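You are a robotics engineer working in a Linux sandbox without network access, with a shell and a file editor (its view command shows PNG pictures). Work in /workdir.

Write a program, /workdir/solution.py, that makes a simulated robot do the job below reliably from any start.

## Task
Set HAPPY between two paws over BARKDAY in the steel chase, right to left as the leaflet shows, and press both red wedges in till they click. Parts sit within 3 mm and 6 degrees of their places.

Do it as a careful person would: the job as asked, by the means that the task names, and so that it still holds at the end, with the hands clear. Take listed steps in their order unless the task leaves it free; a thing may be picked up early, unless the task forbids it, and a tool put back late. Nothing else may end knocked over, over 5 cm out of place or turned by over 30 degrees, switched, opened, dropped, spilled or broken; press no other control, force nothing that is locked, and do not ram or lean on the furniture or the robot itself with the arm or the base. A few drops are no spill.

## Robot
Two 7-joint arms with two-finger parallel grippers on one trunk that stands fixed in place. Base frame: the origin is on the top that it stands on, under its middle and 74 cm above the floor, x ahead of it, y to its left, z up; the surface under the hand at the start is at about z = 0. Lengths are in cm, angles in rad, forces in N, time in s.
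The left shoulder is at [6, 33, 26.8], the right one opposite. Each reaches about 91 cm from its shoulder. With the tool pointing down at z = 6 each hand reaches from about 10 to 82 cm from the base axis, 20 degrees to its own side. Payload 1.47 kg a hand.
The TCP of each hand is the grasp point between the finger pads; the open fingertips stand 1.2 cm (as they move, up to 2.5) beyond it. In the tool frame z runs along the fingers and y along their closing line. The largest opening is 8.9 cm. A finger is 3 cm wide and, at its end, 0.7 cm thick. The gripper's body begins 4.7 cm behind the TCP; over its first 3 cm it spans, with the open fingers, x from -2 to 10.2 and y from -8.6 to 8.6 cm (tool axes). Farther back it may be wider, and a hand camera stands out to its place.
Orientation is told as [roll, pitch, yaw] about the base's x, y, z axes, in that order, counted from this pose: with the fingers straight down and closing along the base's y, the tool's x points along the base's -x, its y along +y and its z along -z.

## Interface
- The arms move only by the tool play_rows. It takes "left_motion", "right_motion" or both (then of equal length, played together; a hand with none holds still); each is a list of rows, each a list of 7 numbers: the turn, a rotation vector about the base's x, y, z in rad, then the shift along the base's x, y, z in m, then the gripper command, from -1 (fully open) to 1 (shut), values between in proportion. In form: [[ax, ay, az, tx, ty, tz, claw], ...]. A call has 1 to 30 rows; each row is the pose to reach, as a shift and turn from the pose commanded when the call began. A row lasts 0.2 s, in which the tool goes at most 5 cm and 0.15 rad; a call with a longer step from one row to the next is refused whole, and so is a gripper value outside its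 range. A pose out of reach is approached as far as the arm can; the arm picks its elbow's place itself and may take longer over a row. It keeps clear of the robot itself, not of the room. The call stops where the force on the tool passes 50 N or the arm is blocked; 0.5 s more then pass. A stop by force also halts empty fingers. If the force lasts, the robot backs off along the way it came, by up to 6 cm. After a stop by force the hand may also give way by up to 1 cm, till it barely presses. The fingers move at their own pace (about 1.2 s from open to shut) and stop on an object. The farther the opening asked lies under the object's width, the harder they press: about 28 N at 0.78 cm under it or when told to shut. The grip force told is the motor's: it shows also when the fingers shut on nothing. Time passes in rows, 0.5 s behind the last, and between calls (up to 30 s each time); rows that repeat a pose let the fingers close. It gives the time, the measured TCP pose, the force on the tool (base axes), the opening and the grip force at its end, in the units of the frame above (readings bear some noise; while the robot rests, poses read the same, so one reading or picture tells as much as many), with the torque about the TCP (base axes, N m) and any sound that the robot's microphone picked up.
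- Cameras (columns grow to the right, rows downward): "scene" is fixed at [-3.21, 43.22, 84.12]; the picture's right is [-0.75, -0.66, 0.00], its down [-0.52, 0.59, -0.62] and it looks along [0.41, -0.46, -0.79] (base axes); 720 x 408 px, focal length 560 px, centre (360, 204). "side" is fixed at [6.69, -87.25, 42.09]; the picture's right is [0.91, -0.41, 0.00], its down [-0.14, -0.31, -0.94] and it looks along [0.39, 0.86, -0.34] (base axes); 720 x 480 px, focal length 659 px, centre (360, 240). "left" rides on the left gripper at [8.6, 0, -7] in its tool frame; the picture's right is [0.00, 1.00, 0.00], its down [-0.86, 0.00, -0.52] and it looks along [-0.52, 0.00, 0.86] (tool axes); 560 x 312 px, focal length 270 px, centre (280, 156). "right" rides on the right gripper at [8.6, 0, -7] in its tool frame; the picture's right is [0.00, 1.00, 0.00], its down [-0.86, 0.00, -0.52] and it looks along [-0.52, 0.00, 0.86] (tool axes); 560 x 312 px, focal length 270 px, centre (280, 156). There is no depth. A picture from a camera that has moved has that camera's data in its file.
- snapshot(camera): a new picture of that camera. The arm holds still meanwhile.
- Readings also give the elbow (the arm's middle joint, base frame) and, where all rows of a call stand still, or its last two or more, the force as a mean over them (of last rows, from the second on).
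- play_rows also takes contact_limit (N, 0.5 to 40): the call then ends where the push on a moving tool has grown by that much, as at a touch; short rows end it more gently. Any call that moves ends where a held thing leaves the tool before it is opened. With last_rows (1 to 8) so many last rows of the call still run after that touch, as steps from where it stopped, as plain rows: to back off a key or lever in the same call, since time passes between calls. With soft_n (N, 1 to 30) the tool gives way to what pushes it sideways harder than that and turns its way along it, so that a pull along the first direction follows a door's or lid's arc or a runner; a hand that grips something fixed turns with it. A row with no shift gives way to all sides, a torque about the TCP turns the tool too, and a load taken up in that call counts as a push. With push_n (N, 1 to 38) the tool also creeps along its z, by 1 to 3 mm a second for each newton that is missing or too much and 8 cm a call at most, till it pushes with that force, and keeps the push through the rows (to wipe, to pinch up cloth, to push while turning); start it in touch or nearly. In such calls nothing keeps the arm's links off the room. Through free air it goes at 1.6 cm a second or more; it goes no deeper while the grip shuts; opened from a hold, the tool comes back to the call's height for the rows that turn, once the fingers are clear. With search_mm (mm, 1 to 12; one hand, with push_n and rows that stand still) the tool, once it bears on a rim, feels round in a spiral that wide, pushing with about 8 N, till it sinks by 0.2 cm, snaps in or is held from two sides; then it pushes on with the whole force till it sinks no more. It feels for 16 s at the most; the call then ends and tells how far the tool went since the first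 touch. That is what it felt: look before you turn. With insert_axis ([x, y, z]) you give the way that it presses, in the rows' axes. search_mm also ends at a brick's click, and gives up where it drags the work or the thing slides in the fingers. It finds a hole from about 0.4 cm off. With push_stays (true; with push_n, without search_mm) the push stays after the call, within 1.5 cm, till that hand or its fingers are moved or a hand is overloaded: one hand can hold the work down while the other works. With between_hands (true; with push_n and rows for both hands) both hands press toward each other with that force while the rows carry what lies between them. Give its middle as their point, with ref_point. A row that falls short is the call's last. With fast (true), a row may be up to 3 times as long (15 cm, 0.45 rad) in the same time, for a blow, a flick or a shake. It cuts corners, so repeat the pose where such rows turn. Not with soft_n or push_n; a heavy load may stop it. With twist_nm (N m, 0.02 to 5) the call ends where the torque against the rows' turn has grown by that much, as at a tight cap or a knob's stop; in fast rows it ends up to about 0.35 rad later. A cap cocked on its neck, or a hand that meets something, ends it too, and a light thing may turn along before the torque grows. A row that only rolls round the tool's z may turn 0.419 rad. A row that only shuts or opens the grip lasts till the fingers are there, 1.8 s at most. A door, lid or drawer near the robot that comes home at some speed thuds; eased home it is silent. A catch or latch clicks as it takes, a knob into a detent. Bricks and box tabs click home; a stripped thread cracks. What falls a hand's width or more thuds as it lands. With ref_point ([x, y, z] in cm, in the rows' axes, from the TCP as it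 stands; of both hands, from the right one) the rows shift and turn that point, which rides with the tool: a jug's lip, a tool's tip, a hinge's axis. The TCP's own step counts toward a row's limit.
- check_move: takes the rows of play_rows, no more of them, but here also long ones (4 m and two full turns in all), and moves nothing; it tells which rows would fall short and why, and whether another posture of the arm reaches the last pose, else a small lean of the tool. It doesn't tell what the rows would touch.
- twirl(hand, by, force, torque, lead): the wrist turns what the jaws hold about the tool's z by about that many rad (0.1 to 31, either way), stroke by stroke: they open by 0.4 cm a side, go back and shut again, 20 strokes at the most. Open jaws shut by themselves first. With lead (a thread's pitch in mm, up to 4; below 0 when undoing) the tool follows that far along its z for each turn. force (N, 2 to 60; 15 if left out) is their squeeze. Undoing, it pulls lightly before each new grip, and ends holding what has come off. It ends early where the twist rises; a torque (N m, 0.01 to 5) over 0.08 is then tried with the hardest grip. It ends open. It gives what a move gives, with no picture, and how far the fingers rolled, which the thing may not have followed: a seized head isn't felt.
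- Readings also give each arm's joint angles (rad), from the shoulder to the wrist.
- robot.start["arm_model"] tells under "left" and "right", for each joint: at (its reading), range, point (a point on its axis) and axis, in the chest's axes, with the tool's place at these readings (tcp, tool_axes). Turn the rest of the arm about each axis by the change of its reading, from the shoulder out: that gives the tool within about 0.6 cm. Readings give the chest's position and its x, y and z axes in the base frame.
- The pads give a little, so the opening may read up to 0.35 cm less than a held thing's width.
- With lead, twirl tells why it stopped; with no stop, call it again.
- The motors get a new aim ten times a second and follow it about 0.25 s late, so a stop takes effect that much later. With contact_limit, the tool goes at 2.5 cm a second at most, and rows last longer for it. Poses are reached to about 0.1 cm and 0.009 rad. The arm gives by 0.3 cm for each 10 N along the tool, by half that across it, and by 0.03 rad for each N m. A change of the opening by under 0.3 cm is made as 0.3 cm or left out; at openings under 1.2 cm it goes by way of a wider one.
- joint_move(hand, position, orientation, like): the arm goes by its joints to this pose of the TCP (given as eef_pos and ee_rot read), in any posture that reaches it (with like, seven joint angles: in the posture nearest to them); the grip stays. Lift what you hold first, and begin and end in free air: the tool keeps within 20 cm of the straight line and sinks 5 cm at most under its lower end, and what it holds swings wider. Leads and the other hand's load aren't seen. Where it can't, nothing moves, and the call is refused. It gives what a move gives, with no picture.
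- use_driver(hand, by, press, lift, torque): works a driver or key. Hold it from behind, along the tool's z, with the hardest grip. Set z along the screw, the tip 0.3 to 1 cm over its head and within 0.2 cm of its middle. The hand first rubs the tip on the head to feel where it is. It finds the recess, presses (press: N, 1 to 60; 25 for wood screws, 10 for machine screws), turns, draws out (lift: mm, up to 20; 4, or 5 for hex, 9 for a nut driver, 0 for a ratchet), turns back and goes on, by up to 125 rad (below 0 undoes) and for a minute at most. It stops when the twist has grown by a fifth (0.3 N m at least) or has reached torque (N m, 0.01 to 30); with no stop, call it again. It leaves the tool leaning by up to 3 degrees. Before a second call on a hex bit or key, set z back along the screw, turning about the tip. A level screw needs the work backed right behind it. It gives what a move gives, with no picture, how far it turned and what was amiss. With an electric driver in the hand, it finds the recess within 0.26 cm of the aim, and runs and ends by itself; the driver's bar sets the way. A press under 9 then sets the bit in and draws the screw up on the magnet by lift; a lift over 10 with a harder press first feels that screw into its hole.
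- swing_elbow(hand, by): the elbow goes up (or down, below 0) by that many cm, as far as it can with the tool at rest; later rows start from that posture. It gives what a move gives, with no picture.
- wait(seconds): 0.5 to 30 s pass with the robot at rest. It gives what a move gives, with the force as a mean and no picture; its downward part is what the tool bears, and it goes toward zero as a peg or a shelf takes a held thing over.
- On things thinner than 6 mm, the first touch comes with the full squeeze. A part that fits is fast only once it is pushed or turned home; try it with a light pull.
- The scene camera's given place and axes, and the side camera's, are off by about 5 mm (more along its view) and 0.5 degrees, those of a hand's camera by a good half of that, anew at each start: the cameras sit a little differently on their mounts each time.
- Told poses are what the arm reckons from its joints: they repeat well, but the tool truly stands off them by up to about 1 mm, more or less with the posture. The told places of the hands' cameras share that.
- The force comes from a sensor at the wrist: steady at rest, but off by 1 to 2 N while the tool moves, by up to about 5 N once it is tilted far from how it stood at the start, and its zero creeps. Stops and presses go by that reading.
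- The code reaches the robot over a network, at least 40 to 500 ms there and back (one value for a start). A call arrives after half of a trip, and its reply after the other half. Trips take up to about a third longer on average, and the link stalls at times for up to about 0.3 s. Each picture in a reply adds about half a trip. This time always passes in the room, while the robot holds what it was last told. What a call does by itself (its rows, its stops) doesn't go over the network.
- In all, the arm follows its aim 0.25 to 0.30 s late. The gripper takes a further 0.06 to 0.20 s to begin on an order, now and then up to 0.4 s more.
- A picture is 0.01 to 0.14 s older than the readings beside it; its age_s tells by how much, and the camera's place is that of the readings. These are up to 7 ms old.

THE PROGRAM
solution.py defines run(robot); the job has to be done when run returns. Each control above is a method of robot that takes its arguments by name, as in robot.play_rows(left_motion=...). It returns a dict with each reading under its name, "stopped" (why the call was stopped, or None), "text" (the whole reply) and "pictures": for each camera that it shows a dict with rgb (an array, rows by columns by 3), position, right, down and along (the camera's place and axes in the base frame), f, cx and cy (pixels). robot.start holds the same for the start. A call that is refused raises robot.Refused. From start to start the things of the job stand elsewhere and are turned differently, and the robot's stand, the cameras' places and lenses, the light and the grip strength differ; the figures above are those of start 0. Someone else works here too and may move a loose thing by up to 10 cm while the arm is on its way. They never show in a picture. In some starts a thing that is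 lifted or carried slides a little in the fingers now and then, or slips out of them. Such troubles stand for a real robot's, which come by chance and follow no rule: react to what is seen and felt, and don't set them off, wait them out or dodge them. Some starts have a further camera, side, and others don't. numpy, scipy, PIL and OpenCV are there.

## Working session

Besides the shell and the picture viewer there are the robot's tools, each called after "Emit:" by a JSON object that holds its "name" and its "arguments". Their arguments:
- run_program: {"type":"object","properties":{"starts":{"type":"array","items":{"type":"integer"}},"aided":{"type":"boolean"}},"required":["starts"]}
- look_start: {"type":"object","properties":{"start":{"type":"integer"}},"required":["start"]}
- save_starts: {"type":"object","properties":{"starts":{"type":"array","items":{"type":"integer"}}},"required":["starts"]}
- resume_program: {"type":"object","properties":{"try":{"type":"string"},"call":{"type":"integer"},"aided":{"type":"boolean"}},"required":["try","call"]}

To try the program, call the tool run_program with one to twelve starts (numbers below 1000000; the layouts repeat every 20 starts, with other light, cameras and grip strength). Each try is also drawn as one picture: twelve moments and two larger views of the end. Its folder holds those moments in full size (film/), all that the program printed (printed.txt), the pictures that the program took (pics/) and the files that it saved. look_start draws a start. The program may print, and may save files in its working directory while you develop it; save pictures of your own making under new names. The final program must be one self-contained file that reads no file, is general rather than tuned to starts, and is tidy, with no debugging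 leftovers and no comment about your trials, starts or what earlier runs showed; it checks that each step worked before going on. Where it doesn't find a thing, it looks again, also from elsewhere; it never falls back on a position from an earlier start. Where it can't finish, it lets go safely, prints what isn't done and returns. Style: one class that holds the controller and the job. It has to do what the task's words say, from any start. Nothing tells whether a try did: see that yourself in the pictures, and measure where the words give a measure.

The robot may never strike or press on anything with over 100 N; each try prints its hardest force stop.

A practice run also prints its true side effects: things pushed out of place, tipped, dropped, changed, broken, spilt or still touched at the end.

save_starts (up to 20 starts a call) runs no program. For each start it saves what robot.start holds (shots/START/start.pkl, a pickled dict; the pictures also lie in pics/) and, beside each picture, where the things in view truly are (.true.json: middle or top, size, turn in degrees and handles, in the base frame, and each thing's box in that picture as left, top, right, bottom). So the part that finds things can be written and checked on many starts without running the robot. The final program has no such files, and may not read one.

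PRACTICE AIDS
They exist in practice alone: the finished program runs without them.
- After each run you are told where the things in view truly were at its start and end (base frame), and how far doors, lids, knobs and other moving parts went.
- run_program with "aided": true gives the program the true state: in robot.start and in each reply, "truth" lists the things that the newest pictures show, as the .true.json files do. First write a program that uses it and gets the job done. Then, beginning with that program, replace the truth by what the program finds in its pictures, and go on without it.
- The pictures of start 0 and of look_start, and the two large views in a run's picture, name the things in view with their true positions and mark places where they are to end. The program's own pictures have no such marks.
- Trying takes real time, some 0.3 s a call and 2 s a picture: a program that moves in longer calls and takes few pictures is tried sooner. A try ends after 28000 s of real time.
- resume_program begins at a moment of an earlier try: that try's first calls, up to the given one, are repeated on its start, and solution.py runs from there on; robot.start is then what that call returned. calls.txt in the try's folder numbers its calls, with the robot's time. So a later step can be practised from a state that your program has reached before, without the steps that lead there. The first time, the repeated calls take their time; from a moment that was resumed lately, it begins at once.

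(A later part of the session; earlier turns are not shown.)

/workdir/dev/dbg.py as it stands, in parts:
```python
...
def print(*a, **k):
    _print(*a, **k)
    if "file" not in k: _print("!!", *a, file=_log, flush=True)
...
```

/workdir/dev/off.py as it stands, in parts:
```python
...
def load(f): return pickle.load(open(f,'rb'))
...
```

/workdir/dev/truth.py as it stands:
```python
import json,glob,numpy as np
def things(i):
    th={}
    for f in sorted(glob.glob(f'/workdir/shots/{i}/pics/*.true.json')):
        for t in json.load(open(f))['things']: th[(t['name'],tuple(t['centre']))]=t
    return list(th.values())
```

```bash
cd /workdir; sed -n 420,800p dev/main.py
```

```text
        return frame(*self.state[f"{hand}_eef_pos"], *self.state[f"{hand}_ee_rot"][::-1])

    @property
    def arm(self):
        return self.arms[self.hand]

    @property
    def force(self):
        return np.array(self.state[f"{self.hand}_ft_force"])

    def polar(self, hand, pose):
        """A hand's pose round its column: radius, bearing, height, twist from facing the column, and lean."""
        x, y = pose[:2, 3] - self.arms[hand].column
        bearing, yaw = np.arctan2(y, x), heading(pose)
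        lean = turn(np.eye(4), frame(yaw=-yaw) @ pose)
        return np.array([np.hypot(x, y), bearing, pose[2, 3], (yaw - bearing) % (2 * np.pi), *lean])

    def unpolar(self, hand, values):
        radius, bearing, z, twist = values[:4]
        pose = frame(*self.arms[hand].column, z, bearing) @ frame(radius, yaw=twist)
        pose[:3, :3] = pose[:3, :3] @ Rotation.from_rotvec(values[4:]).as_matrix()
        return pose

    def joints(self, hand, pose):
        """Joint angles for a pose with the elbow straight up, or None if it is not well within reach."""
        arm = self.arms[hand]
        _, bearing, _, twist = self.polar(hand, pose)[:4]
        angles = np.array([bearing * arm.axes[0, 2], 0, 0, 2.2, 0, 0.9, (twist - np.pi) * arm.axes[6, 2]])
        for _ in range(30):
            link, points, axes = np.eye(4), [], []
            spins = Rotation.from_rotvec(arm.axes * (angles - arm.angles)[:, None]).as_matrix()
            for point, axis, spin in zip(arm.points, arm.axes, spins):
                points.append(apply(link, point))
                axes.append(link[:3, :3] @ axis)
                link[:3, 3] += link[:3, :3] @ (point - spin @ point)
                link[:3, :3] = link[:3, :3] @ spin
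            tool = link @ arm.tool
            error = np.r_[(pose[:3, 3] - tool[:3, 3]) / 30, turn(tool, pose), -angles[2]]
            if np.abs(error).max() < 1e-3:
                margins = np.array([0.1, 0.1, 0, 0.05, 0.8, 0.1, 0.15])
                inside = np.all((angles > arm.limits[:, 0] + margins) & (angles < arm.limits[:, 1] - margins))
                bent = angles[3] > 0.9 and angles[5] > 0.08
                return angles if inside and bent and abs(twist - np.pi) < np.pi - 0.22 else None
            jacobian = np.vstack([np.cross(axes, tool[:3, 3] - points).T / 30, np.transpose(axes), np.eye(7)[2]])
            step = np.linalg.solve(jacobian.T @ jacobian + 1e-4 * np.eye(7), jacobian.T @ error)
            angles = angles + step * min(1, 0.4 / np.abs(step).max())
        return None

    def rest_pose(self, hand):
        return self.unpolar(hand, [25, 0.15 * SIDE[hand], 34, np.pi, 0, 0, 0])

    # ------------------------------------------------------------------ room to move

    @staticmethod
    def hand_points(opening):
        """Points on the skin of a hand, in its own frame."""
        reach = opening / 2
        fingers = [(x, side * (reach + y), rise - FINGERTIP) for x in np.linspace(-1.5, 1.5, 5) for side in (1, -1)
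                   for rise in (0, 0.7, 1.4, 2.5, 4, 6) for y in (0, 0.72 + 0.45 * max(rise - 0.7, 0))]
        body = product((-2.2, 2.2), (-reach - 4.2, 0, reach + 4.2), (4.7, 8))
        camera = product((-10.2, -7), (-2.2, 2.2), (4.7, 8))
        wrist = [(5 * np.cos(a), 5 * np.sin(a), z) for a in np.arange(8) * np.pi / 4 for z in (9, 14, 20, 26)]
        return np.array([*fingers, *body, *camera, *wrist])

    def solids(self, but=None):
        """The known things as boxes: pose of the middle and half size."""
        boxes = [(frame(z=11.5), (10.3, 3.5, 2.8)), (frame(z=20), (5, 5, 20))]
        boxes += [(case, (*CASE_HALF, CASE_TOP)) for case in self.cases]
        boxes += [(piece.pose, piece.half) for piece in self.stock if piece is not but]
        if self.chase is not None:
            boxes.append((self.chase, (*CHASE_HALF, CHASE_TOP)))
            boxes += [(self.chase @ slot.seen, slot.half) for slot in self.slots if slot.seen is not None]
        return boxes

    @staticmethod
    def cells(points):
        """Row and column of the map under each point."""
        index = np.clip(points[:, :2] - MAP_CENTRE + MAP_HALF, 0, 2 * np.array(MAP_HALF) - 1).astype(int)
        return index[:, 1], index[:, 0]

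    @staticmethod
    def gap_to(boxes, points):
        """Distance of each point from the nearest box, below zero inside one."""
        gaps = np.full(len(points), np.inf)
        for pose, half in boxes:
            out = np.abs((points - pose[:3, 3]) @ pose[:3, :3]) - half
            gaps = np.minimum(gaps, np.linalg.norm(np.maximum(out, 0), axis=1) + np.minimum(out.max(axis=1), 0))
        return gaps

    def clearance(self, hand, poses, opening, but=None):
        """The least gap between the hand, at any of these poses, and everything else."""
        skin = self.hand_points(opening)
        points = np.vstack([apply(pose, skin) for pose in poses])
        gaps = [self.gap_to(self.solids(but), points), points[:, 2] - self.terrain[self.cells(points)]]
        high = points[:, 2] > 18
        for name, arm in self.arms.items():
            gaps.append(np.linalg.norm(points[:, :2] - arm.column, axis=1) - np.where(high, 9.5, 7.5))
            if name != hand:
                shoulder = arm.column - [0, 6.5 * SIDE[name]]
                gaps.append(np.linalg.norm(points[high, :2] - shoulder, axis=1) - 7)
                gaps.append(np.linalg.norm(points - apply(self.rest_pose(name), [0, 0, 10]), axis=1) - 12)
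        return np.concatenate(gaps).min()

    def possible(self, hand, poses, opening, but=None):
        return (self.clearance(hand, poses, opening, but) > 0.05
                and all(self.joints(hand, pose) is not None for pose in poses))

    def map_table(self, views):
        """Notes where the mat is bare, and bounds the height of whatever else stands on it.

        Unknown things count as steep heaps; beyond the chase they rise on and on, as the leaflet and the wall do.
        """
        for view in views:
            self.mat_seen |= self.flatten(view, frame(*MAP_CENTRE), MAP_HALF, 1, "mat")[0] > 0.5
        rows, columns = np.indices(self.mat_seen.shape)
        ground = np.dstack([columns, rows, 0 * rows]) + np.r_[np.subtract(MAP_CENTRE, MAP_HALF) + 0.5, 0]
        near_known = self.gap_to(self.solids(), ground.reshape(-1, 3)).reshape(rows.shape) < 2.5
        unknown = cv2.morphologyEx(np.uint8(~(self.mat_seen | near_known)), cv2.MORPH_OPEN, np.ones((4, 4)))
        heaps = np.minimum(cv2.distanceTransform(unknown, cv2.DIST_L2, 5), 8)
        beyond = (unknown > 0) & (ground[..., 0] > self.chase[0, 3] + 5)
        depth = columns - np.maximum.accumulate(np.where(beyond, 0, columns), axis=1)
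        self.terrain = 1.75 * np.maximum(np.maximum(heaps, cv2.dilate(np.float32(depth), np.ones((7, 1)))) - 1, 0)

    # ------------------------------------------------------------------ moving

    def play(self, poses, **guards):
        """Moves the working hand through the poses. Returns False where a touch ended the move."""
        arm = self.arm
        for first in range(0, len(poses), 25):
            start, part = arm.aim, poses[first:first + 25]
            claw = 1 - 2 * arm.opening / FULL_OPENING
            rows = [[*turn(start, pose), *(pose[:3, 3] - start[:3, 3]) / 100, claw] for pose in part]
            self.state = self.robot.play_rows(**{f"{self.hand}_motion": np.array(rows).tolist()}, **guards)
            if self.slot and "snap" in self.state["text"]:
                self.slot.locked = True
            now, stopped = self.measured(), self.state["stopped"]
            distance, angle = apart(now, part[-1])
            arm.aim = part[-1]
            if stopped and "row's line" in stopped:
                way = part[-1][:3, 3] - start[:3, 3]
                arm.aim = frame(*way * (way @ (now[:3, 3] - start[:3, 3])) / max(way @ way, 1e-9)) @ start
                return False
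            if "search_mm" in guards:
                arm.aim = now
            elif stopped or distance > 1.8 or angle > 0.1:
                arm.aim = now
                raise RuntimeError(stopped or "the arm fell short")
        return True

    def straight(self, goal, step=2.5, **guards):
        start = self.arm.aim
        distance, angle = apart(start, goal)
        count = int(max(1, np.ceil(distance / step), np.ceil(angle / 0.11)))
        poses = [frame(*start[:3, 3] + (goal - start)[:3, 3] * k / count) for k in range(1, count + 1)]
        for k, pose in enumerate(poses, 1):
            pose[:3, :3] = Rotation.from_rotvec(turn(start, goal) * k / count).as_matrix() @ start[:3, :3]
        return self.play([*poses, goal], **guards)

    def shift(self, offset, **options):
        return self.straight(frame(*offset) @ self.arm.aim, **options)

    def rise(self, height=CARRY_HEIGHT):
        if self.arm.aim[2, 3] < height - 0.1:
            self.shift([0, 0, height - self.arm.aim[2, 3]], step=1.5)
            self.settle()

    def settle(self):
        """The aim is only known by reckoning, so it is drawn toward the readings whenever the hand is free."""
        aim, now = self.arm.aim, self.measured()
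        distance, angle = apart(aim, now)
        share = 1.0 if distance > 0.2 or angle > 0.02 else 0.3
        self.arm.aim = frame(*aim[:3, 3] + share * (now - aim)[:3, 3])
        self.arm.aim[:3, :3] = Rotation.from_rotvec(share * turn(aim, now)).as_matrix() @ aim[:3, :3]

    def route(self, stops):
        """Poses along straight legs between polar stops, bent round the column, the wrist kept within its turn."""
        legs = []
        for a, b in zip(stops, stops[1:]):
            leg = np.linspace(a, b, 40)
            line = np.linspace(a[0] * np.exp(1j * a[1]), b[0] * np.exp(1j * b[1]), 40)
            leg[:, 0], leg[:, 1] = np.maximum(np.abs(line), np.minimum(leg[:, 0], NEAREST)), np.angle(line)
            legs.append(leg)
        path = np.vstack(legs)
        step = np.diff(path, axis=0)
        length = np.linalg.norm([step[:, 0], step[:, 1] * path[1:, 0], step[:, 2]], axis=0)
        angle = np.abs(step[:, 1] + step[:, 3]) + np.linalg.norm(step[:, 4:], axis=1)
        rows = np.r_[0, np.cumsum(np.maximum(length / 3, angle / 0.11) + 1e-6)]
        count = int(np.ceil(rows[-1])) + 1
        pace = np.minimum(2, np.minimum(np.arange(count) + 1, count - np.arange(count)))
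        marks = np.cumsum(pace) / pace.sum() * rows[-1]
        return [self.unpolar(self.hand, values) for values in zip(*(np.interp(marks, rows, v) for v in path.T))]

    def travel(self, goal):
        """Takes the working hand through free air to a pose: directly, or else upright and as low as is clear."""
        ends = [self.polar(self.hand, pose) for pose in (self.arm.aim, goal)]
        at_ends = self.clearance(self.hand, [self.arm.aim, goal], self.arm.opening, self.load) - 0.1
        best, most = None, min(at_ends, 0)
        for lift in (None, 0, 4, 10, 18):
            via = [] if lift is None else [np.r_[max(r, NEAREST), bearing, max(z, CARRY_HEIGHT) + lift, twist, 0, 0, 0]
                                           for r, bearing, z, twist, *_ in ends]
            poses = self.route([ends[0], *via, ends[1]])
            room = self.clearance(self.hand, poses, self.arm.opening, self.load)
            if room > most and all(self.joints(self.hand, pose) is not None for pose in poses[2:-2:3]):
                best, most = poses, room
                if room > min(at_ends, 1.5):
                    break
        if best is None:
            raise RuntimeError("there is no clear way for the hand")
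        self.play([*best, goal])
        self.settle()

    def feed(self, offset, limit, enough=0.0):
        """Moves gently by offset, easing off where it only rubs. Returns how far short a firm touch left it.

        A touch within enough of the end is taken as firm.
        """
        way = np.array(offset) / np.linalg.norm(offset)
        left, idle = np.linalg.norm(offset), self.force
        for _ in range(5):
            start = self.arm.aim[:3, 3]
            if self.shift(way * left, step=0.2 if abs(way[2]) > 0.5 else 0.1, contact_limit=limit):
                return 0.0
            gone = way @ (self.arm.aim[:3, 3] - start)
            left -= gone
            if left < enough or gone < 0.06:
                break
            push = self.force - idle
            push[2] = 0
            self.shift(np.clip((push - way * (way @ push)) / SIDE_STIFFNESS, -0.2, 0.2))
        return left

    def set_opening(self, opening):
        self.arm.opening = opening
        self.play([self.arm.aim])

    def reset_posture(self):
        """Brings the working arm to its rest pose with the elbow straight up."""
        goal = self.rest_pose(self.hand)
        self.state = self.robot.joint_move(
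            hand=self.hand, position=goal[:3, 3].tolist(), orientation=[0.0, 0.0, float(heading(goal))],
            like=self.joints(self.hand, goal).tolist())
        self.arm.aim = goal

    def park(self):
        self.rise()
        if apart(self.arm.aim, self.rest_pose(self.hand))[0] > 1:
            self.travel(self.rest_pose(self.hand))
        if abs(self.state[f"{self.hand}_joint angles"][2]) > 0.15:
            self.reset_posture()

    def use(self, hand):
        """Makes a hand the working one; the other rests out of the way."""
        if hand != self.hand or abs(self.state[f"{hand}_joint angles"][2]) > 1.0:
            self.park()
        self.hand = hand

    def wake(self):
        for hand in SIDE:
            self.hand = hand
            values = self.polar(hand, self.arm.aim)
            self.rise(34)
            self.straight(self.unpolar(hand, [min(values[0], 32), values[1], self.arm.aim[2, 3], *values[3:]]))
        for hand in SIDE:
            self.hand = hand
            self.reset_posture()

    # ------------------------------------------------------------------ looking round

    @staticmethod
    def vantage(point, yaw, distance, pitch=0.31):
        """The pose of a hand whose camera has the point in the middle of what its fingers leave open."""
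        ray = np.array([np.sin(0.31), 0, -np.cos(0.31)])
        return frame(*point, yaw, pitch) @ frame(*-(CAMERA_IN_HAND + distance * ray))

    def nearest_hand(self, point):
        return min(SIDE, key=lambda hand: np.linalg.norm(point[:2] - self.arms[hand].column))

    def view_of(self, point, yaws, distance):
        """A picture of a point by the working hand, from the first of the yaws that it can take."""
        for farther, yaw, pitch in product((0, 6, 12), yaws, (0.31, 0.0)):
            pose = self.vantage(point, yaw, distance + farther, pitch)
            if self.possible(self.hand, [pose], self.arm.opening + 2, self.load):
                self.travel(pose)
                view = self.look()
                self.map_table([view])
                return view
        return None

    def broadside(self, pose):
        """Yaws of the working hand that lay a pose's x axis across the picture, or nearly; the best first."""
        twist = self.polar(self.hand, self.arm.aim)[3]
        sides = sorted((np.pi / 2, -np.pi / 2), key=lambda k: abs(self.polar(self.hand, pose @ frame(yaw=k))[3] - twist))
        return [heading(pose) + side + skew for skew in (0, 0.4, -0.4, 0.9, -0.9) for side in sides]

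    def survey(self):
        """Finds the chase and the two cases from above, with more views for as long as one is missing."""
        views = []
        for x, y in ((28, 13), (30, 26), (38, 8), (22, 4)):
            for hand in sorted(SIDE, key=lambda hand: hand != self.hand):
                self.use(hand)
                self.set_opening(FULL_OPENING)
                pose = frame(x, y * SIDE[hand], 38, pitch=0.35)
                if self.joints(hand, pose) is None:
                    pose = frame(x, y * SIDE[hand], 38, -0.7 * SIDE[hand], 0.35)
                self.travel(pose)
                views.append(self.look())
            chase = self.match_chase(views, frame(*MAP_CENTRE), MAP_HALF)
            self.cases = self.match_cases(views)
            if chase.score > 0.7 and len(self.cases) == 2:
                break
        if chase.score < 0.5:
            raise RuntimeError("the chase is not to be seen")
        self.chase = chase.pose
        self.mat_seen[:] = False
        self.map_table(views)

    def calibrate(self):
        """Finds how the working hand's camera really sits, from views of the chase from all round."""
        self.set_opening(4.0)
        shots = []
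        start = self.polar(self.hand, self.chase)[1]
        rounds = [(0.6, 24, 0), (1.6, 17, 5), (2.6, 26, 0), (3.7, 17, 5), (4.7, 24, 0), (5.7, 17, 5)]
        if self.polar(self.hand, self.arm.aim)[3] > np.pi:
            rounds.reverse()
        for twist, distance, along in rounds:
            side = -np.sign(np.cos(start + twist - heading(self.chase)))
            point = apply(self.chase, [along * side, 0, CHASE_TOP])
            view = self.view_of(point, [start + twist + k for k in (0, 0.3, -0.3)], distance)
            pose = view and self.spot_chase(view, self.chase, ROUGHLY_LEVEL)
            if pose is not None:
                shots.append((view, pose))
                self.chase = frame(*pose[:2, 3], yaw=heading(pose))
        if not self.solve_mount(shots):
            raise RuntimeError(f"the views of the {self.hand} camera do not agree")

    def solve_mount(self, shots):
        """Fits the camera's mount and one pose of the chase to all the shots; False if they disagree."""
        if len(shots) < 4:
            return False
        spread = np.array([0.3, 0.3, 0.3, 0.01, 0.01, 0.01])
        base, values = self.chase, np.zeros(9)
        poses = [pose for _, pose in shots]

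        def chase(values):
            return base @ frame(values[6], values[7], yaw=values[8])

        def errors(values):
            mount, pose = frame(*values[:6]), chase(values)
            return np.concatenate([0.5 * self.misfit(view, pose, found, view.told @ mount)
                                   for (view, _), found in zip(shots, edges)] + [values[:6] / spread])

        for _ in range(3):
            edges = [[self.find_edges(view, pose, outline, 1.5) for outline in self.chase_outline]
                     for (view, _), pose in zip(shots, poses)]
            values = least_squares(errors, values, x_scale=np.r_[spread, 0.3, 0.3, 0.01], max_nfev=60).x
            for view, _ in shots:
                view.pose = view.told @ frame(*values[:6])
            poses = [chase(values)] * len(shots)
        poses = [self.fit_chase(view, chase(values)) for view, _ in shots]
        if any(pose is None or apart(pose, chase(values))[0] > 0.12 for pose in poses):
            return False
        self.mounts[self.hand], self.chase = frame(*values[:6]), chase(values)
        return True

    def read_case(self, case):
        """The pieces in a case, row by row, from as many views as it takes to see all of it."""
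        self.use(self.nearest_hand(case[:3, 3]))
        corners = apply(case, [[x, y, POCKET_FLOOR + TYPE_HEIGHT] for x in np.linspace(-9.8, 9.8, 7)
                               for y in (-4.4, 4.4)])
        hidden, pieces = np.ones(len(corners), bool), []
        for _ in range(3):
            view = self.view_of(corners[hidden].mean(axis=0), self.broadside(case), 24)
            if view is None:
                break
            yaws = np.radians([side + k for side in (0, 180) for k in (-4, 0, 4)])
            found = self.read(view, case @ frame(z=POCKET_FLOOR), CASE_HALF, yaws)
            pieces += [new for new in found if all(apart(new.pose, piece.pose)[0] > 1.5 for piece in pieces)]
            pixels = self.project(view, corners).astype(np.float32)[None]
            hidden &= cv2.remap(view.layers["open"], pixels, None, cv2.INTER_LINEAR)[0] < 1
            if not hidden.any():
                break
```

```bash
cd /workdir; sed -n 800,1131p dev/main.py
```

```text
                break
        # Faces that look alike upside down stand the way that the others in their case do.
        ahead = sum((piece.pose[:3, 0] for piece in pieces if piece.name not in ALIKE_UPSIDE_DOWN), 0.1 * case[:3, 0])
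        for piece in pieces:
            if piece.name in ALIKE_UPSIDE_DOWN and piece.pose[:3, 0] @ ahead < 0:
                piece.pose = piece.pose @ frame(yaw=np.pi)
        local = np.linalg.inv(case)
        return sorted(pieces, key=lambda piece: ((local @ piece.pose)[1, 3] < 0, (local @ piece.pose)[0, 3]))

    def take_stock(self):
        """Reads the cases and the chase anew; pieces that were stood on the mat stay on the list."""
        stood, self.stock = [piece for piece in self.stock if piece.pose[2, 3] < 1.5], []
        order = sorted(range(len(self.cases)), key=lambda k: self.nearest_hand(self.cases[k][:3, 3]) != self.hand)
        found = {k: self.read_case(self.cases[k]) for k in order}
        self.stock = stood + [piece for k in sorted(found) for piece in found[k]]
        if any(slot.tried for slot in self.slots):
            self.proof_read()

    def find_chase(self, skip=0):
        """Looks the chase up again with the working hand, from farther away each time."""
        for distance in (26, 36, 42):
            view = self.view_of(self.chase[:3, 3], self.broadside(self.chase)[skip:], distance)
            pose = view and self.spot_chase(view, self.chase)
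            if pose is not None:
                self.chase = pose
                return view
        raise RuntimeError("the chase is not to be found")

    def in_place(self, slot, pose):
        """Whether a piece stands in its slot: down in the channel, square, and up against its neighbour."""
        local = np.linalg.inv(self.chase @ slot.place) @ pose
        return abs(local[0, 3]) < 0.28 and abs(local[1, 3]) < 0.22 and abs(heading(local)) < 0.09

    def proof_read(self):
        """Reads what stands in the chase. Returns whether all that was set is still in its place."""
        filled = [slot for slot in self.slots if slot.seen is not None]
        for slot in self.slots:
            slot.seen = None
        for skip in range(3):
            view, spare = self.find_chase(skip), []
            for piece in self.read(view, self.chase @ frame(z=CHANNEL_FLOOR), (CHANNEL_END, 3), (0, np.pi)):
                poses = [piece.pose] + [piece.pose @ frame(yaw=np.pi)] * (piece.name in ALIKE_UPSIDE_DOWN)
                places = [(slot, pose) for slot in self.slots for pose in poses
                          if slot.name == piece.name and self.in_place(slot, pose)]
                for slot, pose in places:
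                    slot.seen = np.linalg.inv(self.chase) @ pose
                spare += [piece] * (not places)
            if not spare and all(slot.seen is not None for slot in filled):
                return True
        taken = [self.chase @ slot.seen for slot in self.slots if slot.seen is not None]
        self.stock[:0] = [piece for piece in spare if all(apart(piece.pose, pose)[0] > 1 for pose in taken)]
        return all(slot.seen is not None for slot in filled)

    # ------------------------------------------------------------------ planning

    def setting_grip(self, piece, flip):
        """The hand's pose in the frame of a piece that it sets: flush with its leading side, well off its foot."""
        return frame(piece.half[0] - FINGER_HALF_WIDTH - 0.15, 0, GRIP_ABOVE_FOOT + FINGERTIP - piece.half[2], flip)

    @staticmethod
    def above(pose, height=CARRY_HEIGHT):
        return frame(z=max(height - pose[2, 3], 2.5)) @ pose

    def outlook(self, slot, grip):
        """The pose over a slot, moved along the line till the camera sees the marks at the near end."""
        local = self.above(slot.place @ grip)
        side = -np.sign(local[0, 0])
        local[0, 3] = side * max(side * local[0, 3], 3.0)
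        return self.chase @ local

    def can_set(self, hand, piece, slot, grip):
        seat = self.chase @ frame(-0.1) @ slot.place @ grip
        return self.possible(hand, [seat, frame(*-0.5 * self.chase[:3, 0]) @ seat, self.outlook(slot, grip)],
                             DEPTH + 1, piece)

    def plan_setting(self, piece, slot):
        """The best hand and grip that take a piece straight to its slot, or None."""
        if piece.pose[2, 2] < 0.97:
            return None
        plans = []
        for hand, flip in product(SIDE, (0, np.pi)):
            grip = self.setting_grip(piece, flip)
            ends = [self.polar(hand, pose @ grip) for pose in (piece.pose, self.chase @ slot.place)]
            cost = (max(end[0] for end in ends) / 8 + abs(ends[0][3] - ends[1][3]) + (hand != self.hand)
                    + sum(max(0, abs(end[3] - np.pi) - 2.4) for end in ends) * 3
                    + 2 * slot.tried.count((hand, flip)))
            plans.append(Record(cost=cost, hand=hand, flip=flip, piece=piece, grip=grip, width=DEPTH, goal=None))
        for plan in sorted(plans, key=lambda plan: plan.cost):
            pose = piece.pose @ plan.grip
            if (self.possible(plan.hand, [pose, self.above(pose)], DEPTH + 1, piece)
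                    and self.can_set(plan.hand, piece, slot, plan.grip)):
                return plan
        return None

    def free_spots(self, piece):
        """Places on the bare mat that have room all round and lie well away from the columns; the best first."""
        room = cv2.distanceTransform(np.uint8(self.mat_seen), cv2.DIST_L2, 5)
        spots = np.array([(x, y, 1.0) for x in range(15, 56, 2) for y in range(-54, 55, 2)])
        room = np.minimum(room[self.cells(spots)], self.gap_to(self.solids(piece), spots))
        radius = np.min([np.linalg.norm(spots[:, :2] - arm.column, axis=1) for arm in self.arms.values()], axis=0)
        cost = np.linalg.norm(spots - self.chase[:3, 3], axis=1) + 0.3 * np.linalg.norm(spots - piece.pose[:3, 3], axis=1)
        cost -= 5 * np.minimum(room, 7)
        return [spots[k, :2] for k in np.argsort(cost) if room[k] > 3.5 and radius[k] > NEAREST]

    def holds(self, piece):
        """All the ways to take a piece as it lies, the least leaning first."""
        plans = []
        up = int(np.abs(piece.pose[2, :3]).argmax())
        for lean, axis, sign in product(np.radians([0, 12, -12, 22, -22, 30, -30]), (1, 0, 2), (1, -1)):
            if axis == up:
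                continue
            square = np.eye(4)
            square[:3, 1], square[:3, 2] = sign * np.eye(3)[axis], np.sign(piece.pose[2, up]) * np.eye(3)[up]
            square[:3, 0] = np.cross(square[:3, 1], square[:3, 2])
            tips = 0.85 - piece.half[up] + FINGER_HALF_WIDTH * abs(np.sin(lean))
            grip = square @ frame(z=tips, pitch=lean) @ frame(z=FINGERTIP)
            pose, width = piece.pose @ grip, 2 * piece.half[axis]
            for hand in sorted(SIDE, key=lambda hand: self.polar(hand, pose)[0]):
                if self.possible(hand, [pose, self.above(pose)], width + 0.9, piece):
                    plans.append(Record(hand=hand, flip=None, piece=piece, grip=grip, width=width, goal=None))
        return plans

    def plan_relay(self, piece, slot):
        """A way to stand a piece on the mat so that it can be set from there, or None."""
        holds = self.holds(piece)
        for spot in self.free_spots(piece)[:60] if holds else []:
            for spin in SPINS:
                goal = frame(*spot, piece.half[2], heading(piece.pose) + spin)
                stock, stood = self.stock, Record(name=piece.name, half=piece.half, pose=goal)
                self.stock = [other for other in stock if other is not piece]
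                settable = self.plan_setting(stood, slot)
                self.stock = stock
                for plan in holds[:8] if settable else []:
                    pose = goal @ plan.grip
                    if self.possible(plan.hand, [pose, self.above(pose)], plan.width + 0.9, piece):
                        plan.goal = goal
                        return plan
        return None

    def plan(self, slot):
        for piece in self.stock:
            plan = piece.name == slot.name and (self.plan_setting(piece, slot) or self.plan_relay(piece, slot))
            if plan:
                return plan
        raise RuntimeError(f"no {slot.name} is in sight and within reach")

    # ------------------------------------------------------------------ handling a piece

    def holding(self):
        return abs(self.state[f"{self.hand}_opening"] - self.load.width) < 0.35

    def check_load(self):
        if not self.holding():
            raise RuntimeError(f"the {self.load.name} is no longer between the fingers")

    def pick(self, plan):
        piece = plan.piece
        self.use(plan.hand)
        self.arm.opening = plan.width + (1.1 if plan.width == DEPTH else 0.9)
        self.travel(self.above(piece.pose @ plan.grip))
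        seen = self.spot(self.look(), piece, piece.pose)
        if seen is None:
            self.stock.remove(piece)
            raise RuntimeError(f"the {piece.name} is not where it was")
        piece.pose = seen
        self.straight(frame(z=2.2) @ piece.pose @ plan.grip, step=1.5)
        if self.feed([0, 0, -2.2], 5) > 0.15:
            raise RuntimeError(f"the fingers met something over the {piece.name}")
        self.set_opening(0)
        self.stock.remove(piece)
        self.load, piece.width, piece.grip = piece, plan.width, plan.grip
        self.check_load()
        self.straight(self.above(self.arm.aim), step=1.2)
        self.check_load()

    def release(self):
        piece, self.load = self.load, None
        self.set_opening(piece.width + 0.9)
        self.straight(self.above(self.arm.aim), step=1.5)
        self.settle()
        return piece

    def put_down(self, goal):
        """Stands the held piece on the mat."""
        pose = goal @ self.load.grip
        self.travel(self.above(pose))
        self.check_load()
        self.straight(frame(z=3.5) @ pose)
        if self.feed([0, 0, -4.0], 4, enough=4.0) > 1.7:
            self.mat_seen[self.cells(goal[None, :3, 3])] = False
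            raise RuntimeError("the spot on the mat is not free")
        piece = self.release()
        piece.pose = goal
        self.stock.insert(0, piece)

    def put_aside(self):
        """Stands the held piece on the nearest free spot that its grip allows."""
        piece = self.load
        yaw = heading(self.arm.aim @ np.linalg.inv(piece.grip))
        for spot, spin in product(self.free_spots(piece)[:60], SPINS):
            goal = frame(*spot, piece.half[2], yaw + spin)
            if self.possible(self.hand, [goal @ piece.grip, self.above(goal @ piece.grip)], piece.width + 0.9):
                self.put_down(goal)
                return
        raise RuntimeError("there is no free spot on the mat")

    def insert(self, slot):
        """Lowers the held piece into the channel, tight against its neighbour, and checks that it stands there."""
        piece = self.load
        self.travel(self.outlook(slot, piece.grip))
        view = self.look()
        self.check_load()
        pose = self.fit_chase(view, self.chase)
        if pose is None or apart(pose, self.chase)[0] > 1:
            raise RuntimeError("the chase is not where it was")
        self.chase = pose

        along, gap = self.chase[:3, 0], 0.5
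        seat = self.chase @ frame(-gap) @ slot.place @ piece.grip
        self.straight(frame(z=3.2) @ seat, step=1.2)
        self.check_load()
        if slot.name == WEDGE:
            # It fills all the room that is left, so it is brought up to the line before it goes down.
            self.feed([0, 0, -1.8], 4, enough=1.8)
            self.feed(along * (gap + 0.5), 3, enough=gap + 0.5)
        self.sink(seat[2, 3])
        if slot.name != WEDGE:
            self.shift([0, 0, 0.06])
            self.feed(along * (gap + 0.8), 4, enough=0.92)
        self.check_load()
        self.release()

        seen = self.spot(self.look(), piece, self.chase @ slot.place)
        if seen is None or not self.in_place(slot, seen):
            raise RuntimeError(f"the {piece.name} is not seen in its place")
        slot.seen = np.linalg.inv(self.chase) @ seen

    def sink(self, height):
        """Lowers the held piece till the hand is at the height of its seat, feeling for the channel if it catches."""
        high = self.feed([0, 0, height - 0.4 - self.arm.aim[2, 3]], 6, enough=0.75) - 0.4
        if 0.45 < high < 1.8:
            self.play([self.arm.aim] * 2, push_n=9, search_mm=4)
        elif not -0.35 < high < 1.8:
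            raise RuntimeError(f"the {self.load.name} does not find the floor of the channel")

    def lock(self, slot):
        """Presses a wedge down with the shut fingertips till it clicks."""
        top = CHANNEL_FLOOR + WEDGE_HEIGHT + FINGERTIP
        options = [(hand, frame(slot.place[0, 3] - back, slot.place[1, 3], top, yaw))
                   for back, yaws in ((0.25, (np.pi / 2, -np.pi / 2)), (1.1, (0, np.pi)))
                   for hand in sorted(SIDE, key=lambda hand: hand != self.hand) for yaw in yaws]
        for hand, local in options:
            if self.possible(hand, [self.chase @ frame(z=0.4) @ local, self.above(self.chase @ local)], 0):
                break
        else:
            raise RuntimeError("a wedge is out of reach")
        self.use(hand)
        if not self.proof_read():
            raise RuntimeError("the lines are not as they were set")
        self.arm.opening = 0
        self.travel(self.above(self.chase @ local))
        self.straight(frame(z=1.2) @ self.chase @ local)
        idle = self.force[2]
        self.feed([0, 0, -1.6], 3, enough=1.6)
        for _ in range(20):
            self.shift([0, 0, -0.1])
            push = self.force[2] - idle
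            if push > 41 or (slot.locked and push > 10):
                break
        self.rise()
        self.set_opening(4.0)
        if not slot.locked:
            raise RuntimeError("a wedge did not click")

    # ------------------------------------------------------------------ the job

    def advance(self, slot):
        """One step toward a filled slot."""
        self.slot = slot
        if slot.seen is not None:
            self.lock(slot)
            return
        plan = self.plan(slot)
        slot.tried.append((plan.hand, plan.flip))
        slot.locked = False
        self.pick(plan)
        if plan.goal is None:
            self.insert(slot)
        else:
            self.put_down(plan.goal)

    def open_slots(self):
        return [slot for slot in self.slots if slot.seen is None or (slot.name == WEDGE and not slot.locked)]

    def free_hand(self):
        """Gets the working hand empty and clear of the table."""
        if self.load and not self.holding():
            self.load = None
        if not self.load:
            self.set_opening(max(self.state[f"{self.hand}_opening"], 3.4))
        self.rise()
        if self.load:
            self.find_chase()
            self.put_aside()

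    def get_bearings(self):
        self.survey()
        for hand in sorted(SIDE, key=lambda hand: hand != self.hand):
            if hand not in self.mounts:
                self.use(hand)
                self.calibrate()
        self.take_stock()

    def work(self):
        self.wake()
        for _ in range(ATTEMPTS):
            try:
                self.free_hand()
                self.get_bearings()
                while self.open_slots():
                    self.advance(self.open_slots()[0])
                if self.proof_read():
                    break
            except (RuntimeError, self.robot.Refused) as trouble:
                print(f"Taking stock again: {trouble}")
        self.park()
        for slot in self.open_slots():
            print(f"Not done: the {slot.name} in line {1 if slot.place[1, 3] > 0 else 2}")


def run(robot):
    Typesetter(robot).work()
```

```bash
cd /workdir; cat dev/dbg.py dev/off.py dev/pk.py dev/sum.sh; ls runs | tr '\n' ' '
```

```text
import pickle, sys, traceback, time
np.set_printoptions(precision=2, suppress=True, linewidth=200)
_log = open("log.txt", "w")
def _say(*a):
    print(*a, file=_log, flush=True)
def _xyy(p): return np.r_[p[:3, 3], np.degrees(heading(p))]
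class _Spy:
    def __init__(s, robot):
        s.r, s.start, s.Refused, s.n, s.k, s.t, s.prev = robot, robot.start, robot.Refused, 0, 0, None, {}
    def __getattr__(s, name):
        def call(**kw):
            o = getattr(s.r, name)(**kw); s.k += 1; t = s.t; h = t.hand
            who = [f.name for f in traceback.extract_stack()[:-1] if f.name in vars(Typesetter) and f.name not in ("play", "work", "look")]
            who = ">".join(who[-3:])
            if name == "snapshot":
                s.n += 1; c = kw["camera"]
                keep = {k: getattr(t, k) for k in ("mounts", "chase", "cases", "stock", "slots", "load", "mat_seen", "terrain")}
                pickle.dump({"pic": dict(o["pictures"][c]), "truth": o.get("truth"), "hand": c, "who": who, "self": keep,
                             "last": {k: v for k, v in t.state.items() if k not in ("pictures", "arm_model", "truth")}}, open(f"{s.n:03d}.pkl", "wb"))
                _say(f"#{s.k} PIC {s.n:03d} {c} {who}")
            elif name != "check_move":
                extra = [l[:150] for l in o["text"].split("\n") if not l.startswith(("left_", "right_", "chest", "time")) and "joints allow" not in l and "row's line" not in l]
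                _say(f"#{s.k} {o['time']} {h[0]} {who}", np.array(o[h + "_eef_pos"]), np.array(o[h + "_ee_rot"]), "F", o[h + "_ft_force"], "op", o[h + "_opening"],
                     "j3", round(o[h + "_joint angles"][2], 1), "TOUCH" if "row's line" in o["text"] else "", *extra)
            return o
        return call
def _wrap(name):
    f = getattr(Typesetter, name)
    def g(self, *a, **k):
        out = f(self, *a, **k)
        if name == "plan": _say("== PLAN", a[0].name, out.hand, "from", _xyy(out.piece.pose), "up", out.piece.pose[2, :3], "width", out.width, "goal", None if out.goal is None else _xyy(out.goal))
        if name == "spot": _say("   spot", None if out is None else _xyy(np.linalg.inv(a[2]) @ out))
        if name == "read": _say("   read", " ".join(f"{p.name}:{p.score:.2f}/{p.fit:.2f}" for p in out))
        if name == "proof_read": _say("   proof", out, [None if x.seen is None else (round(float(x.seen[0, 3] - x.place[0, 3]), 2), round(float(x.seen[1, 3] - x.place[1, 3]), 2)) for x in self.slots])
        if name == "fit_chase": _say("   chase", None if out is None else _xyy(np.linalg.inv(a[1]) @ out))
        if name == "feed": _say("   feed left", round(out, 2))
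        if name == "survey": _say("   survey", _xyy(self.chase), [_xyy(c) for c in self.cases])
        if name == "solve_mount": _say("   mount", out, self.mounts.get(self.hand, np.eye(4))[:3, 3])
        return out
    setattr(Typesetter, name, g)
for _n in ("plan", "spot", "fit_chase", "feed", "read", "proof_read", "survey", "solve_mount"):
    _wrap(_n)
_print = print
def print(*a, **k):
    _print(*a, **k)
    if "file" not in k: _print("!!", *a, file=_log, flush=True)
def run(robot):
    spy = _Spy(robot); t = Typesetter(spy); spy.t = t
    try:
        t.work()
    except Exception:
        _say(traceback.format_exc()); print("ENDED:", traceback.format_exc().split("\n")[-2][:200], "| open", len(t.open_slots()))
        for c in (t.hand, "scene", "side"):
            try: t.look(c)
            except Exception: pass
"""offline helpers: fake robot + views from saved pkl"""
import sys,pickle,glob,time; sys.path.insert(0,'/workdir/dev')
import numpy as np, main
from main import *
from truth import things
from PIL import Image
np.set_printoptions(precision=2,suppress=True,linewidth=190)
def load(f): return pickle.load(open(f,'rb'))
def setter(i): return Typesetter(Record(start=load(f'/workdir/shots/{i%20}/start.pkl')))
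def view(t,f):
    d=load(f) if isinstance(f,str) else f; t.state=d['last']; t.hand=d['hand'] if d['hand'] in SIDE else t.hand; return t.develop(d['hand'],d['pic'])
def xyy(p): return np.r_[p[:3,3],np.degrees(heading(p))]
def chase_truth(i):
    ch=[x for x in things(i%20) if 'chase' in x['name']][0]; return frame(*ch['centre'][:2],0,np.radians(ch['yaw']))
def overlay(t,v,rgb,items,s=1):
    im=cv2.resize(np.clip(rgb*1.3,0,255).astype(np.uint8),None,fx=s,fy=s,interpolation=cv2.INTER_CUBIC)
    for pose,ols in items:
        for o in ols:
            for u in t.project(v,apply(pose,o.points)):
                if np.abs(u).max()<2000: cv2.circle(im,tuple(np.round((u+.5)*s-.5).astype(int).tolist()),0,(255,255,0),-1)
    return im
def sheet(ims,cols,out='/workdir/tmp/a.png'):
    h=max(i.shape[0] for i in ims); w=max(i.shape[1] for i in ims); M=np.zeros((h*((len(ims)+cols-1)//cols),w*cols,3),np.uint8)
    for k,i in enumerate(ims): M[k//cols*h:k//cols*h+i.shape[0],k%cols*w:k%cols*w+i.shape[1]]=i
    Image.fromarray(M).save(out)
import copy
def restore(t,d):
    for k,v in d['self'].items(): setattr(t,k,copy.deepcopy(v))
    t.state=d['last']; t.hand=d['hand'] if d['hand'] in SIDE else t.hand
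    for h in SIDE: t.arms[h].aim=t.measured(h); t.arms[h].opening=t.state[h+'_opening']
def at(run,n):
    d=load(f'/workdir/runs/{run}/{n:03d}.pkl'); t=setter(int(run.split('start')[1])); restore(t,d); return t,view(t,d),d
import sys,pickle,numpy as np
from PIL import Image
def mont(files,out,cols,scale):
    ims=[Image.fromarray(pickle.load(open(f,'rb'))['pic']['rgb'][::-1,::-1]) for f in files]
    ims=[i.resize((int(i.width*scale),int(i.height*scale)),Image.LANCZOS) for i in ims]
    w=max(i.width for i in ims); h=max(i.height for i in ims)
    M=Image.new('RGB',(w*cols,h*((len(ims)+cols-1)//cols)))
    for k,i in enumerate(ims): M.paste(i,((k%cols)*w,(k//cols)*h))
    M.save(out)
if __name__=='__main__': mont(sys.argv[4:],sys.argv[1],int(sys.argv[2]),float(sys.argv[3]))
#!/bin/bash
# usage: sum.sh run
for d in /workdir/runs/$1_start*; do echo "== $(basename $d): plans $(grep -c '== PLAN' $d/log.txt) relays $(grep '== PLAN' $d/log.txt | grep -vc 'goal None') searches $(grep -c 'first touch' $d/log.txt) snaps $(grep -c 'heard.*snap' $d/log.txt)"; grep -n '^!!\|heard' $d/log.txt | grep -v 'heard.*snap' | cut -c1-200 | head -${2:-6}; done
002_start13 003_start0 004_start0 005_start0 006_start0 007_start0 008_start0 008_start1 008_start10 008_start15 008_start2 008_start9 009_start13 010_start12 011_start1 011_start12 011_start17 011_start2 011_start3 011_start5 012_start13 013_start5 014_start20 014_start22 014_start23 014_start24 014_start25 014_start26 014_start27 014_start28 014_start32 014_start33 014_start38 014_start39 
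```

```bash
cd /workdir; head -c 1500 runs/012_start13/printed.txt; echo; echo ----; head -c 1200 runs/013_start5/printed.txt; echo; echo ----; grep -l "left the tool" runs/*/log.txt runs/*/printed.txt 2>/dev/null; grep -B12 -A3 "left the tool" runs/014_start22/log.txt | cut -c1-190 | head -40
```

```text
----
275.3 [] [29.69, -12.92, 5.11] [-3.2, 1.9, 4.5] 2.52 None 
276.3 [] [29.72, -12.89, 5.12] [-2.5, 0.7, 1.0] 2.52 None 
279.2 ['push_n', 'search_mm'] [29.62, -12.85, 4.39] [-0.1, 0.3, 1.1] 2.52 stopped in row 2 (left hand): it sank and bears again, or is ['the left tool went since the first touch: [-0.11, 0.04, -0.76]', 'stopped in row 2 (left hand): it sank and bears again, or is held from two sides; the commanded pose is now the measured one']
['stopped', 'text', 'time', 'left_eef_pos', 'left_ee_rot', 'left_ft_force', 'left_mean force', 'left_torque', 'left_opening', 'left_grasp_force', 'left_joint angles', 'left_elbow', 'right_eef_pos', 'right_ee_rot', 'right_ft_force', 'right_mean force', 'right_torque', 'right_opening', 'right_grasp_force', 'right_joint angles', 'right_elbow', "left joints allow a turn about the tool's z of", 'the left tool went since the first touch', 'chest position', 'chest axes', 'stopped in row 2 (left hand)', 'pictures']
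280.2 [] [29.64, -12.88, 4.39] [-0.3, -0.1, 0.2] 2.52 None 
281.8 [] [29.68, -12.89, 6.4] [-0.1, -0.1, -0.1] 2.52 None 
282.8 [] [29.39, -12.65, 6.33] [-0.1, -0.3, -0.1] 2.52 None 
285.3 ['contact_limit'] [29.35, -12.66, 5.36] [-0.1, 0.2, 
----
runs/014_start22/log.txt
runs/014_start22/printed.txt
   read Y:0.90/0.98 paw:0.89/1.00
   spot [-0.03  0.01  0.    0.44]
== PLAN B right from [ 37.31   7.8    3.56 -69.68] up [0. 0. 1.] width 2.52 goal None
#163 341.2 r advance>pick>travel [37.09  8.52 10.46] [-0.01 -0.   -1.21] F [0.1, 0.3, 0.1] op 3.72 j3 0.2 
#164 PIC 038 right advance>pick
   read B:0.86/1.00
   spot [ 0.16 -0.27  0.    1.61]
#165 342.6 r advance>pick>straight [36.84  8.12  8.27] [-0.    0.   -1.19] F [0.0, 0.5, 0.3] op 3.72 j3 0.2 
#166 345.7 r feed>shift>straight [36.88  8.18  6.09] [-0.    0.   -1.19] F [0.1, 0.4, 0.2] op 3.72 j3 0.2 
   feed left 0.0
#167 347.1 r advance>pick>set_opening [36.89  8.19  6.11] [-0.    0.   -1.19] F [0.3, 0.5, 0.3] op 2.52 j3 0.2 
#168 348.7 r advance>pick>straight [36.86  8.18 10.53] [-0.    0.   -1.19] F [0.2, 0.4, 0.1] op 2.52 j3 0.2 
#169 353.2 r advance>insert>travel [ 37.17 -12.46  10.55] [-0.   -0.    3.02] F [0.1, 0.3, 0.1] op 0.0 j3 0.0  stopped in row 21 (right hand): the held thing left the tool; the commanded pos
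!! Taking stock again: stopped in row 21 (right hand): the held thing left the tool; the commanded pose is now the measured one
#170 354.9 r free_hand>set_opening [ 37.18 -12.44  10.55] [-0.   -0.    3.02] F [0.1, 0.2, 0.1] op 3.4 j3 0.0 
#171 356.7 r get_bearings>survey>set_opening [ 37.18 -12.44  10.55] [-0.   -0.    3.02] F [0.0, 0.4, 0.0] op 8.88 j3 0.0 
#172 362.3 r get_bearings>survey>travel [ 30.35 -12.85  30.95] [ 0.    0.26 -0.84] F [0.1, 0.3, 0.1] op 8.88 j3 -0.4 
```

```bash
cd /workdir; export PYTHONPATH=dev:$PYTHONPATH; cat dev/truth.py; python -c "
from off import *
fs=sorted(glob.glob('runs/014_start22/*.pkl'))
for f in fs[-6:]:
    d=load(f)
    for x in d['truth'] or []:
        if ' B' in x['name'] or 'B ' in x['name']: print(f,x)
" | cut -c1-600
```

```text
import json,glob,numpy as np
def things(i):
    th={}
    for f in sorted(glob.glob(f'/workdir/shots/{i}/pics/*.true.json')):
        for t in json.load(open(f))['things']: th[(t['name'],tuple(t['centre']))]=t
    return list(th.values())
```

```bash
cd /workdir; export PYTHONPATH=dev:$PYTHONPATH; python -c "
from off import *
fs=sorted(glob.glob('runs/014_start22/*.pkl'))
d=load(fs[43])
for x in d['truth'][:30]:
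    if 'B' in x['name']: print(x)
print([x['name'] for x in d['truth']])
" | cut -c1-900; ls runs/012_start13; grep -n "fall short" -r runs/012_start13/*.txt runs/010_start12/*.txt runs/009_start13/*.txt | head -5 | cut -c1-400; ls dev tmp | tr '\n' ' '
```

```text
['steel type chase', 'paw print type', 'letter h type', 'letter a type', 'letter p type', 'letter p type', 'letter y type', 'paw print type', 'letter b type', 'letter a type', 'letter r type', 'letter k type', 'letter d type', 'letter a type', 'letter y type', 'red locking wedge']
calls.txt
film
film.png
log.txt
pics
printed.txt
solution.py
runs/012_start13/log.txt:1:dict_keys(['stopped', 'text', 'left hand would fall short', 'pictures']) left hand would fall short: row 19, 20, 21, 22, 23 (row 19: the arm would meet the other arm; short by 0.7 cm and 0.0 rad; no clear posture reaches the last pose from here; it does with the tool turned by [-0.367, 0.367, 0.0] rad about the base axes)
dev: b1.py b2.py b3.py base.py dbg.py ex1.py ex2.py ex3.py ex4.py ex5.py ex6.py ex7.py ex8.py kin.py main.py main_v1.py model.py mont.py mot.py off.py pk.py sum.sh truth.py vis.py  tmp: G0.pkl G1.pkl a.png b.png ch.pkl ch2.pkl hands.png m.png m2.png m3.png scenes0.png scenes12.png scenes18.png scenes6.png t.py t1.py t2.py t3.py t4.py t5.py t6.py t7.py 
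```

```bash
cd /workdir; export PYTHONPATH=dev:$PYTHONPATH; python -c "
from off import *
fs=sorted(glob.glob('runs/014_start22/*.pkl'))
for k in (39,43,47):
  d=load(fs[k])
  for x in d['truth'][:30]:
    if ' b ' in x['name'] or ' h ' in x['name']: print(k,x)
" | cut -c1-900; cat runs/012_start13/log.txt | cut -c1-250 | head -12; tail -30 runs/012_start13/solution.py
```

```text
39 {'name': 'letter h type', 'centre': [28.9, -16.2, 1.9], 'size': [2.1, 2.5, 2.3], 'yaw': 173.0, 'tilt': 0, 'foot_top_z': [0.7, 3.0]}
39 {'name': 'letter b type', 'centre': [38.0, -12.5, 2.3], 'size': [2.0, 2.5, 2.3], 'yaw': 173.0, 'tilt': 26, 'foot_top_z': [0.7, 3.9]}
43 {'name': 'letter h type', 'centre': [28.9, -16.2, 1.9], 'size': [2.1, 2.5, 2.3], 'yaw': 173.0, 'tilt': 0, 'foot_top_z': [0.7, 3.0]}
43 {'name': 'letter b type', 'centre': [38.0, -12.5, 2.3], 'size': [2.0, 2.5, 2.3], 'yaw': 173.0, 'tilt': 26, 'foot_top_z': [0.7, 3.9]}
47 {'name': 'letter h type', 'centre': [28.9, -16.2, 1.9], 'size': [2.1, 2.5, 2.3], 'yaw': 173.0, 'tilt': 0, 'foot_top_z': [0.7, 3.0]}
47 {'name': 'letter b type', 'centre': [38.0, -12.5, 2.3], 'size': [2.0, 2.5, 2.3], 'yaw': 173.0, 'tilt': 26, 'foot_top_z': [0.7, 3.9]}
dict_keys(['stopped', 'text', 'left hand would fall short', 'pictures']) left hand would fall short: row 19, 20, 21, 22, 23 (row 19: the arm would meet the other arm; short by 0.7 cm and 0.0 rad; no clear posture reaches the last pose from here; it d
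flip 0 bearing -0.5 [-0.5 -0.8 -0.   2.5 -0.   1.5  0. ] [ 0.5  0.1  0.7  2.2 -0.1  0.9 -0.3]
     20 4.4 14.0 (row 19: the arm would meet the other arm; short by 0.7 cm a
     20 10.5 15.0 (row 17: the arm would meet the other arm; short by 0.4 cm a
     40 4.4 16.0 (row 15: the arm would meet the other arm; short by 0.5 cm a
     40 10.5 17.5 (row 12: the arm would meet the other arm; short by 0.4 cm a
     60 4.4 17.0 (row 13: the arm would meet the other arm; short by 0.6 cm a
     60 10.5 17.0 (row 13: the arm would meet the other arm; short by 0.7 cm a
flip 0 bearing -0.1 [-0.3 -0.8  0.1  2.4  0.1  1.6 -0.1] [ 0.5  0.1  0.7  2.2 -0.1  0.9 -0.3]
     20 4.4 14.0 (row 19: the arm would meet the robot's body; short by 0.5 c
     20 10.5 13.5 (row 20: the arm would meet the other arm; short by 0.4 cm a
     40 4.4 14.5 (row 18: the arm would meet the other arm; short by 0.4 cm a

def run(robot):
    t = Typesetter(robot); t.wake()
    out = open("log.txt", "w")
    def check(hand, poses):
        s = t.arms[hand].aim
        rows = [[*turn(s, p), *(p[:3, 3] - s[:3, 3]) / 100, 0.2] for p in poses]
        return robot.check_move(**{hand + "_motion": np.array(rows).tolist()})
    t.hand = "left"; t.arm.opening = 3.6
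    t.travel(frame(26, 10, 22, 1.57)); t.travel(frame(25, -10, 14, 1.57))
    first = True
    import re
    for flip in (0, 1):
        if flip:
            t.hand = "left"; t.travel(frame(25, -10, 14, -1.57))
        for bearing, r, z in ((-0.5, 25, 30), (-0.1, 25, 34), (-0.9, 24, 30), (-1.3, 24, 30), (-1.7, 24, 30)):
            t.hand = "right"; t.travel(t.unpolar("right", [r, bearing, z, np.pi, 0, 0, 0]))
            res = []
            for ang in (20, 40, 60):
                for zz in (4.4, 10.5):
                    d = np.array([np.cos(np.radians(ang)), np.sin(np.radians(ang))])
                    ds = np.arange(23, 11.9, -0.5)
                    poses = [frame(*(np.array([6, -33]) + k * d), zz, -1.57 if flip else 1.57) for k in ds]
                    o = check("left", poses)
                    if first: print(o.keys(), o["text"], file=out); first = False
                    m = re.search(r"rows? (\d+)", o["text"])
                    res.append((ang, zz, ds[int(m.group(1)) - 1] if m and "short" in o["text"] else None, o["text"][o["text"].find("(") : o["text"].find("(") + 60]))
            print("flip", flip, "bearing", bearing, np.round(t.state["right_joint angles"], 1), np.round(t.state["left_joint angles"], 1), file=out)
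            for x in res: print("    ", *x, file=out)
            out.flush()
```

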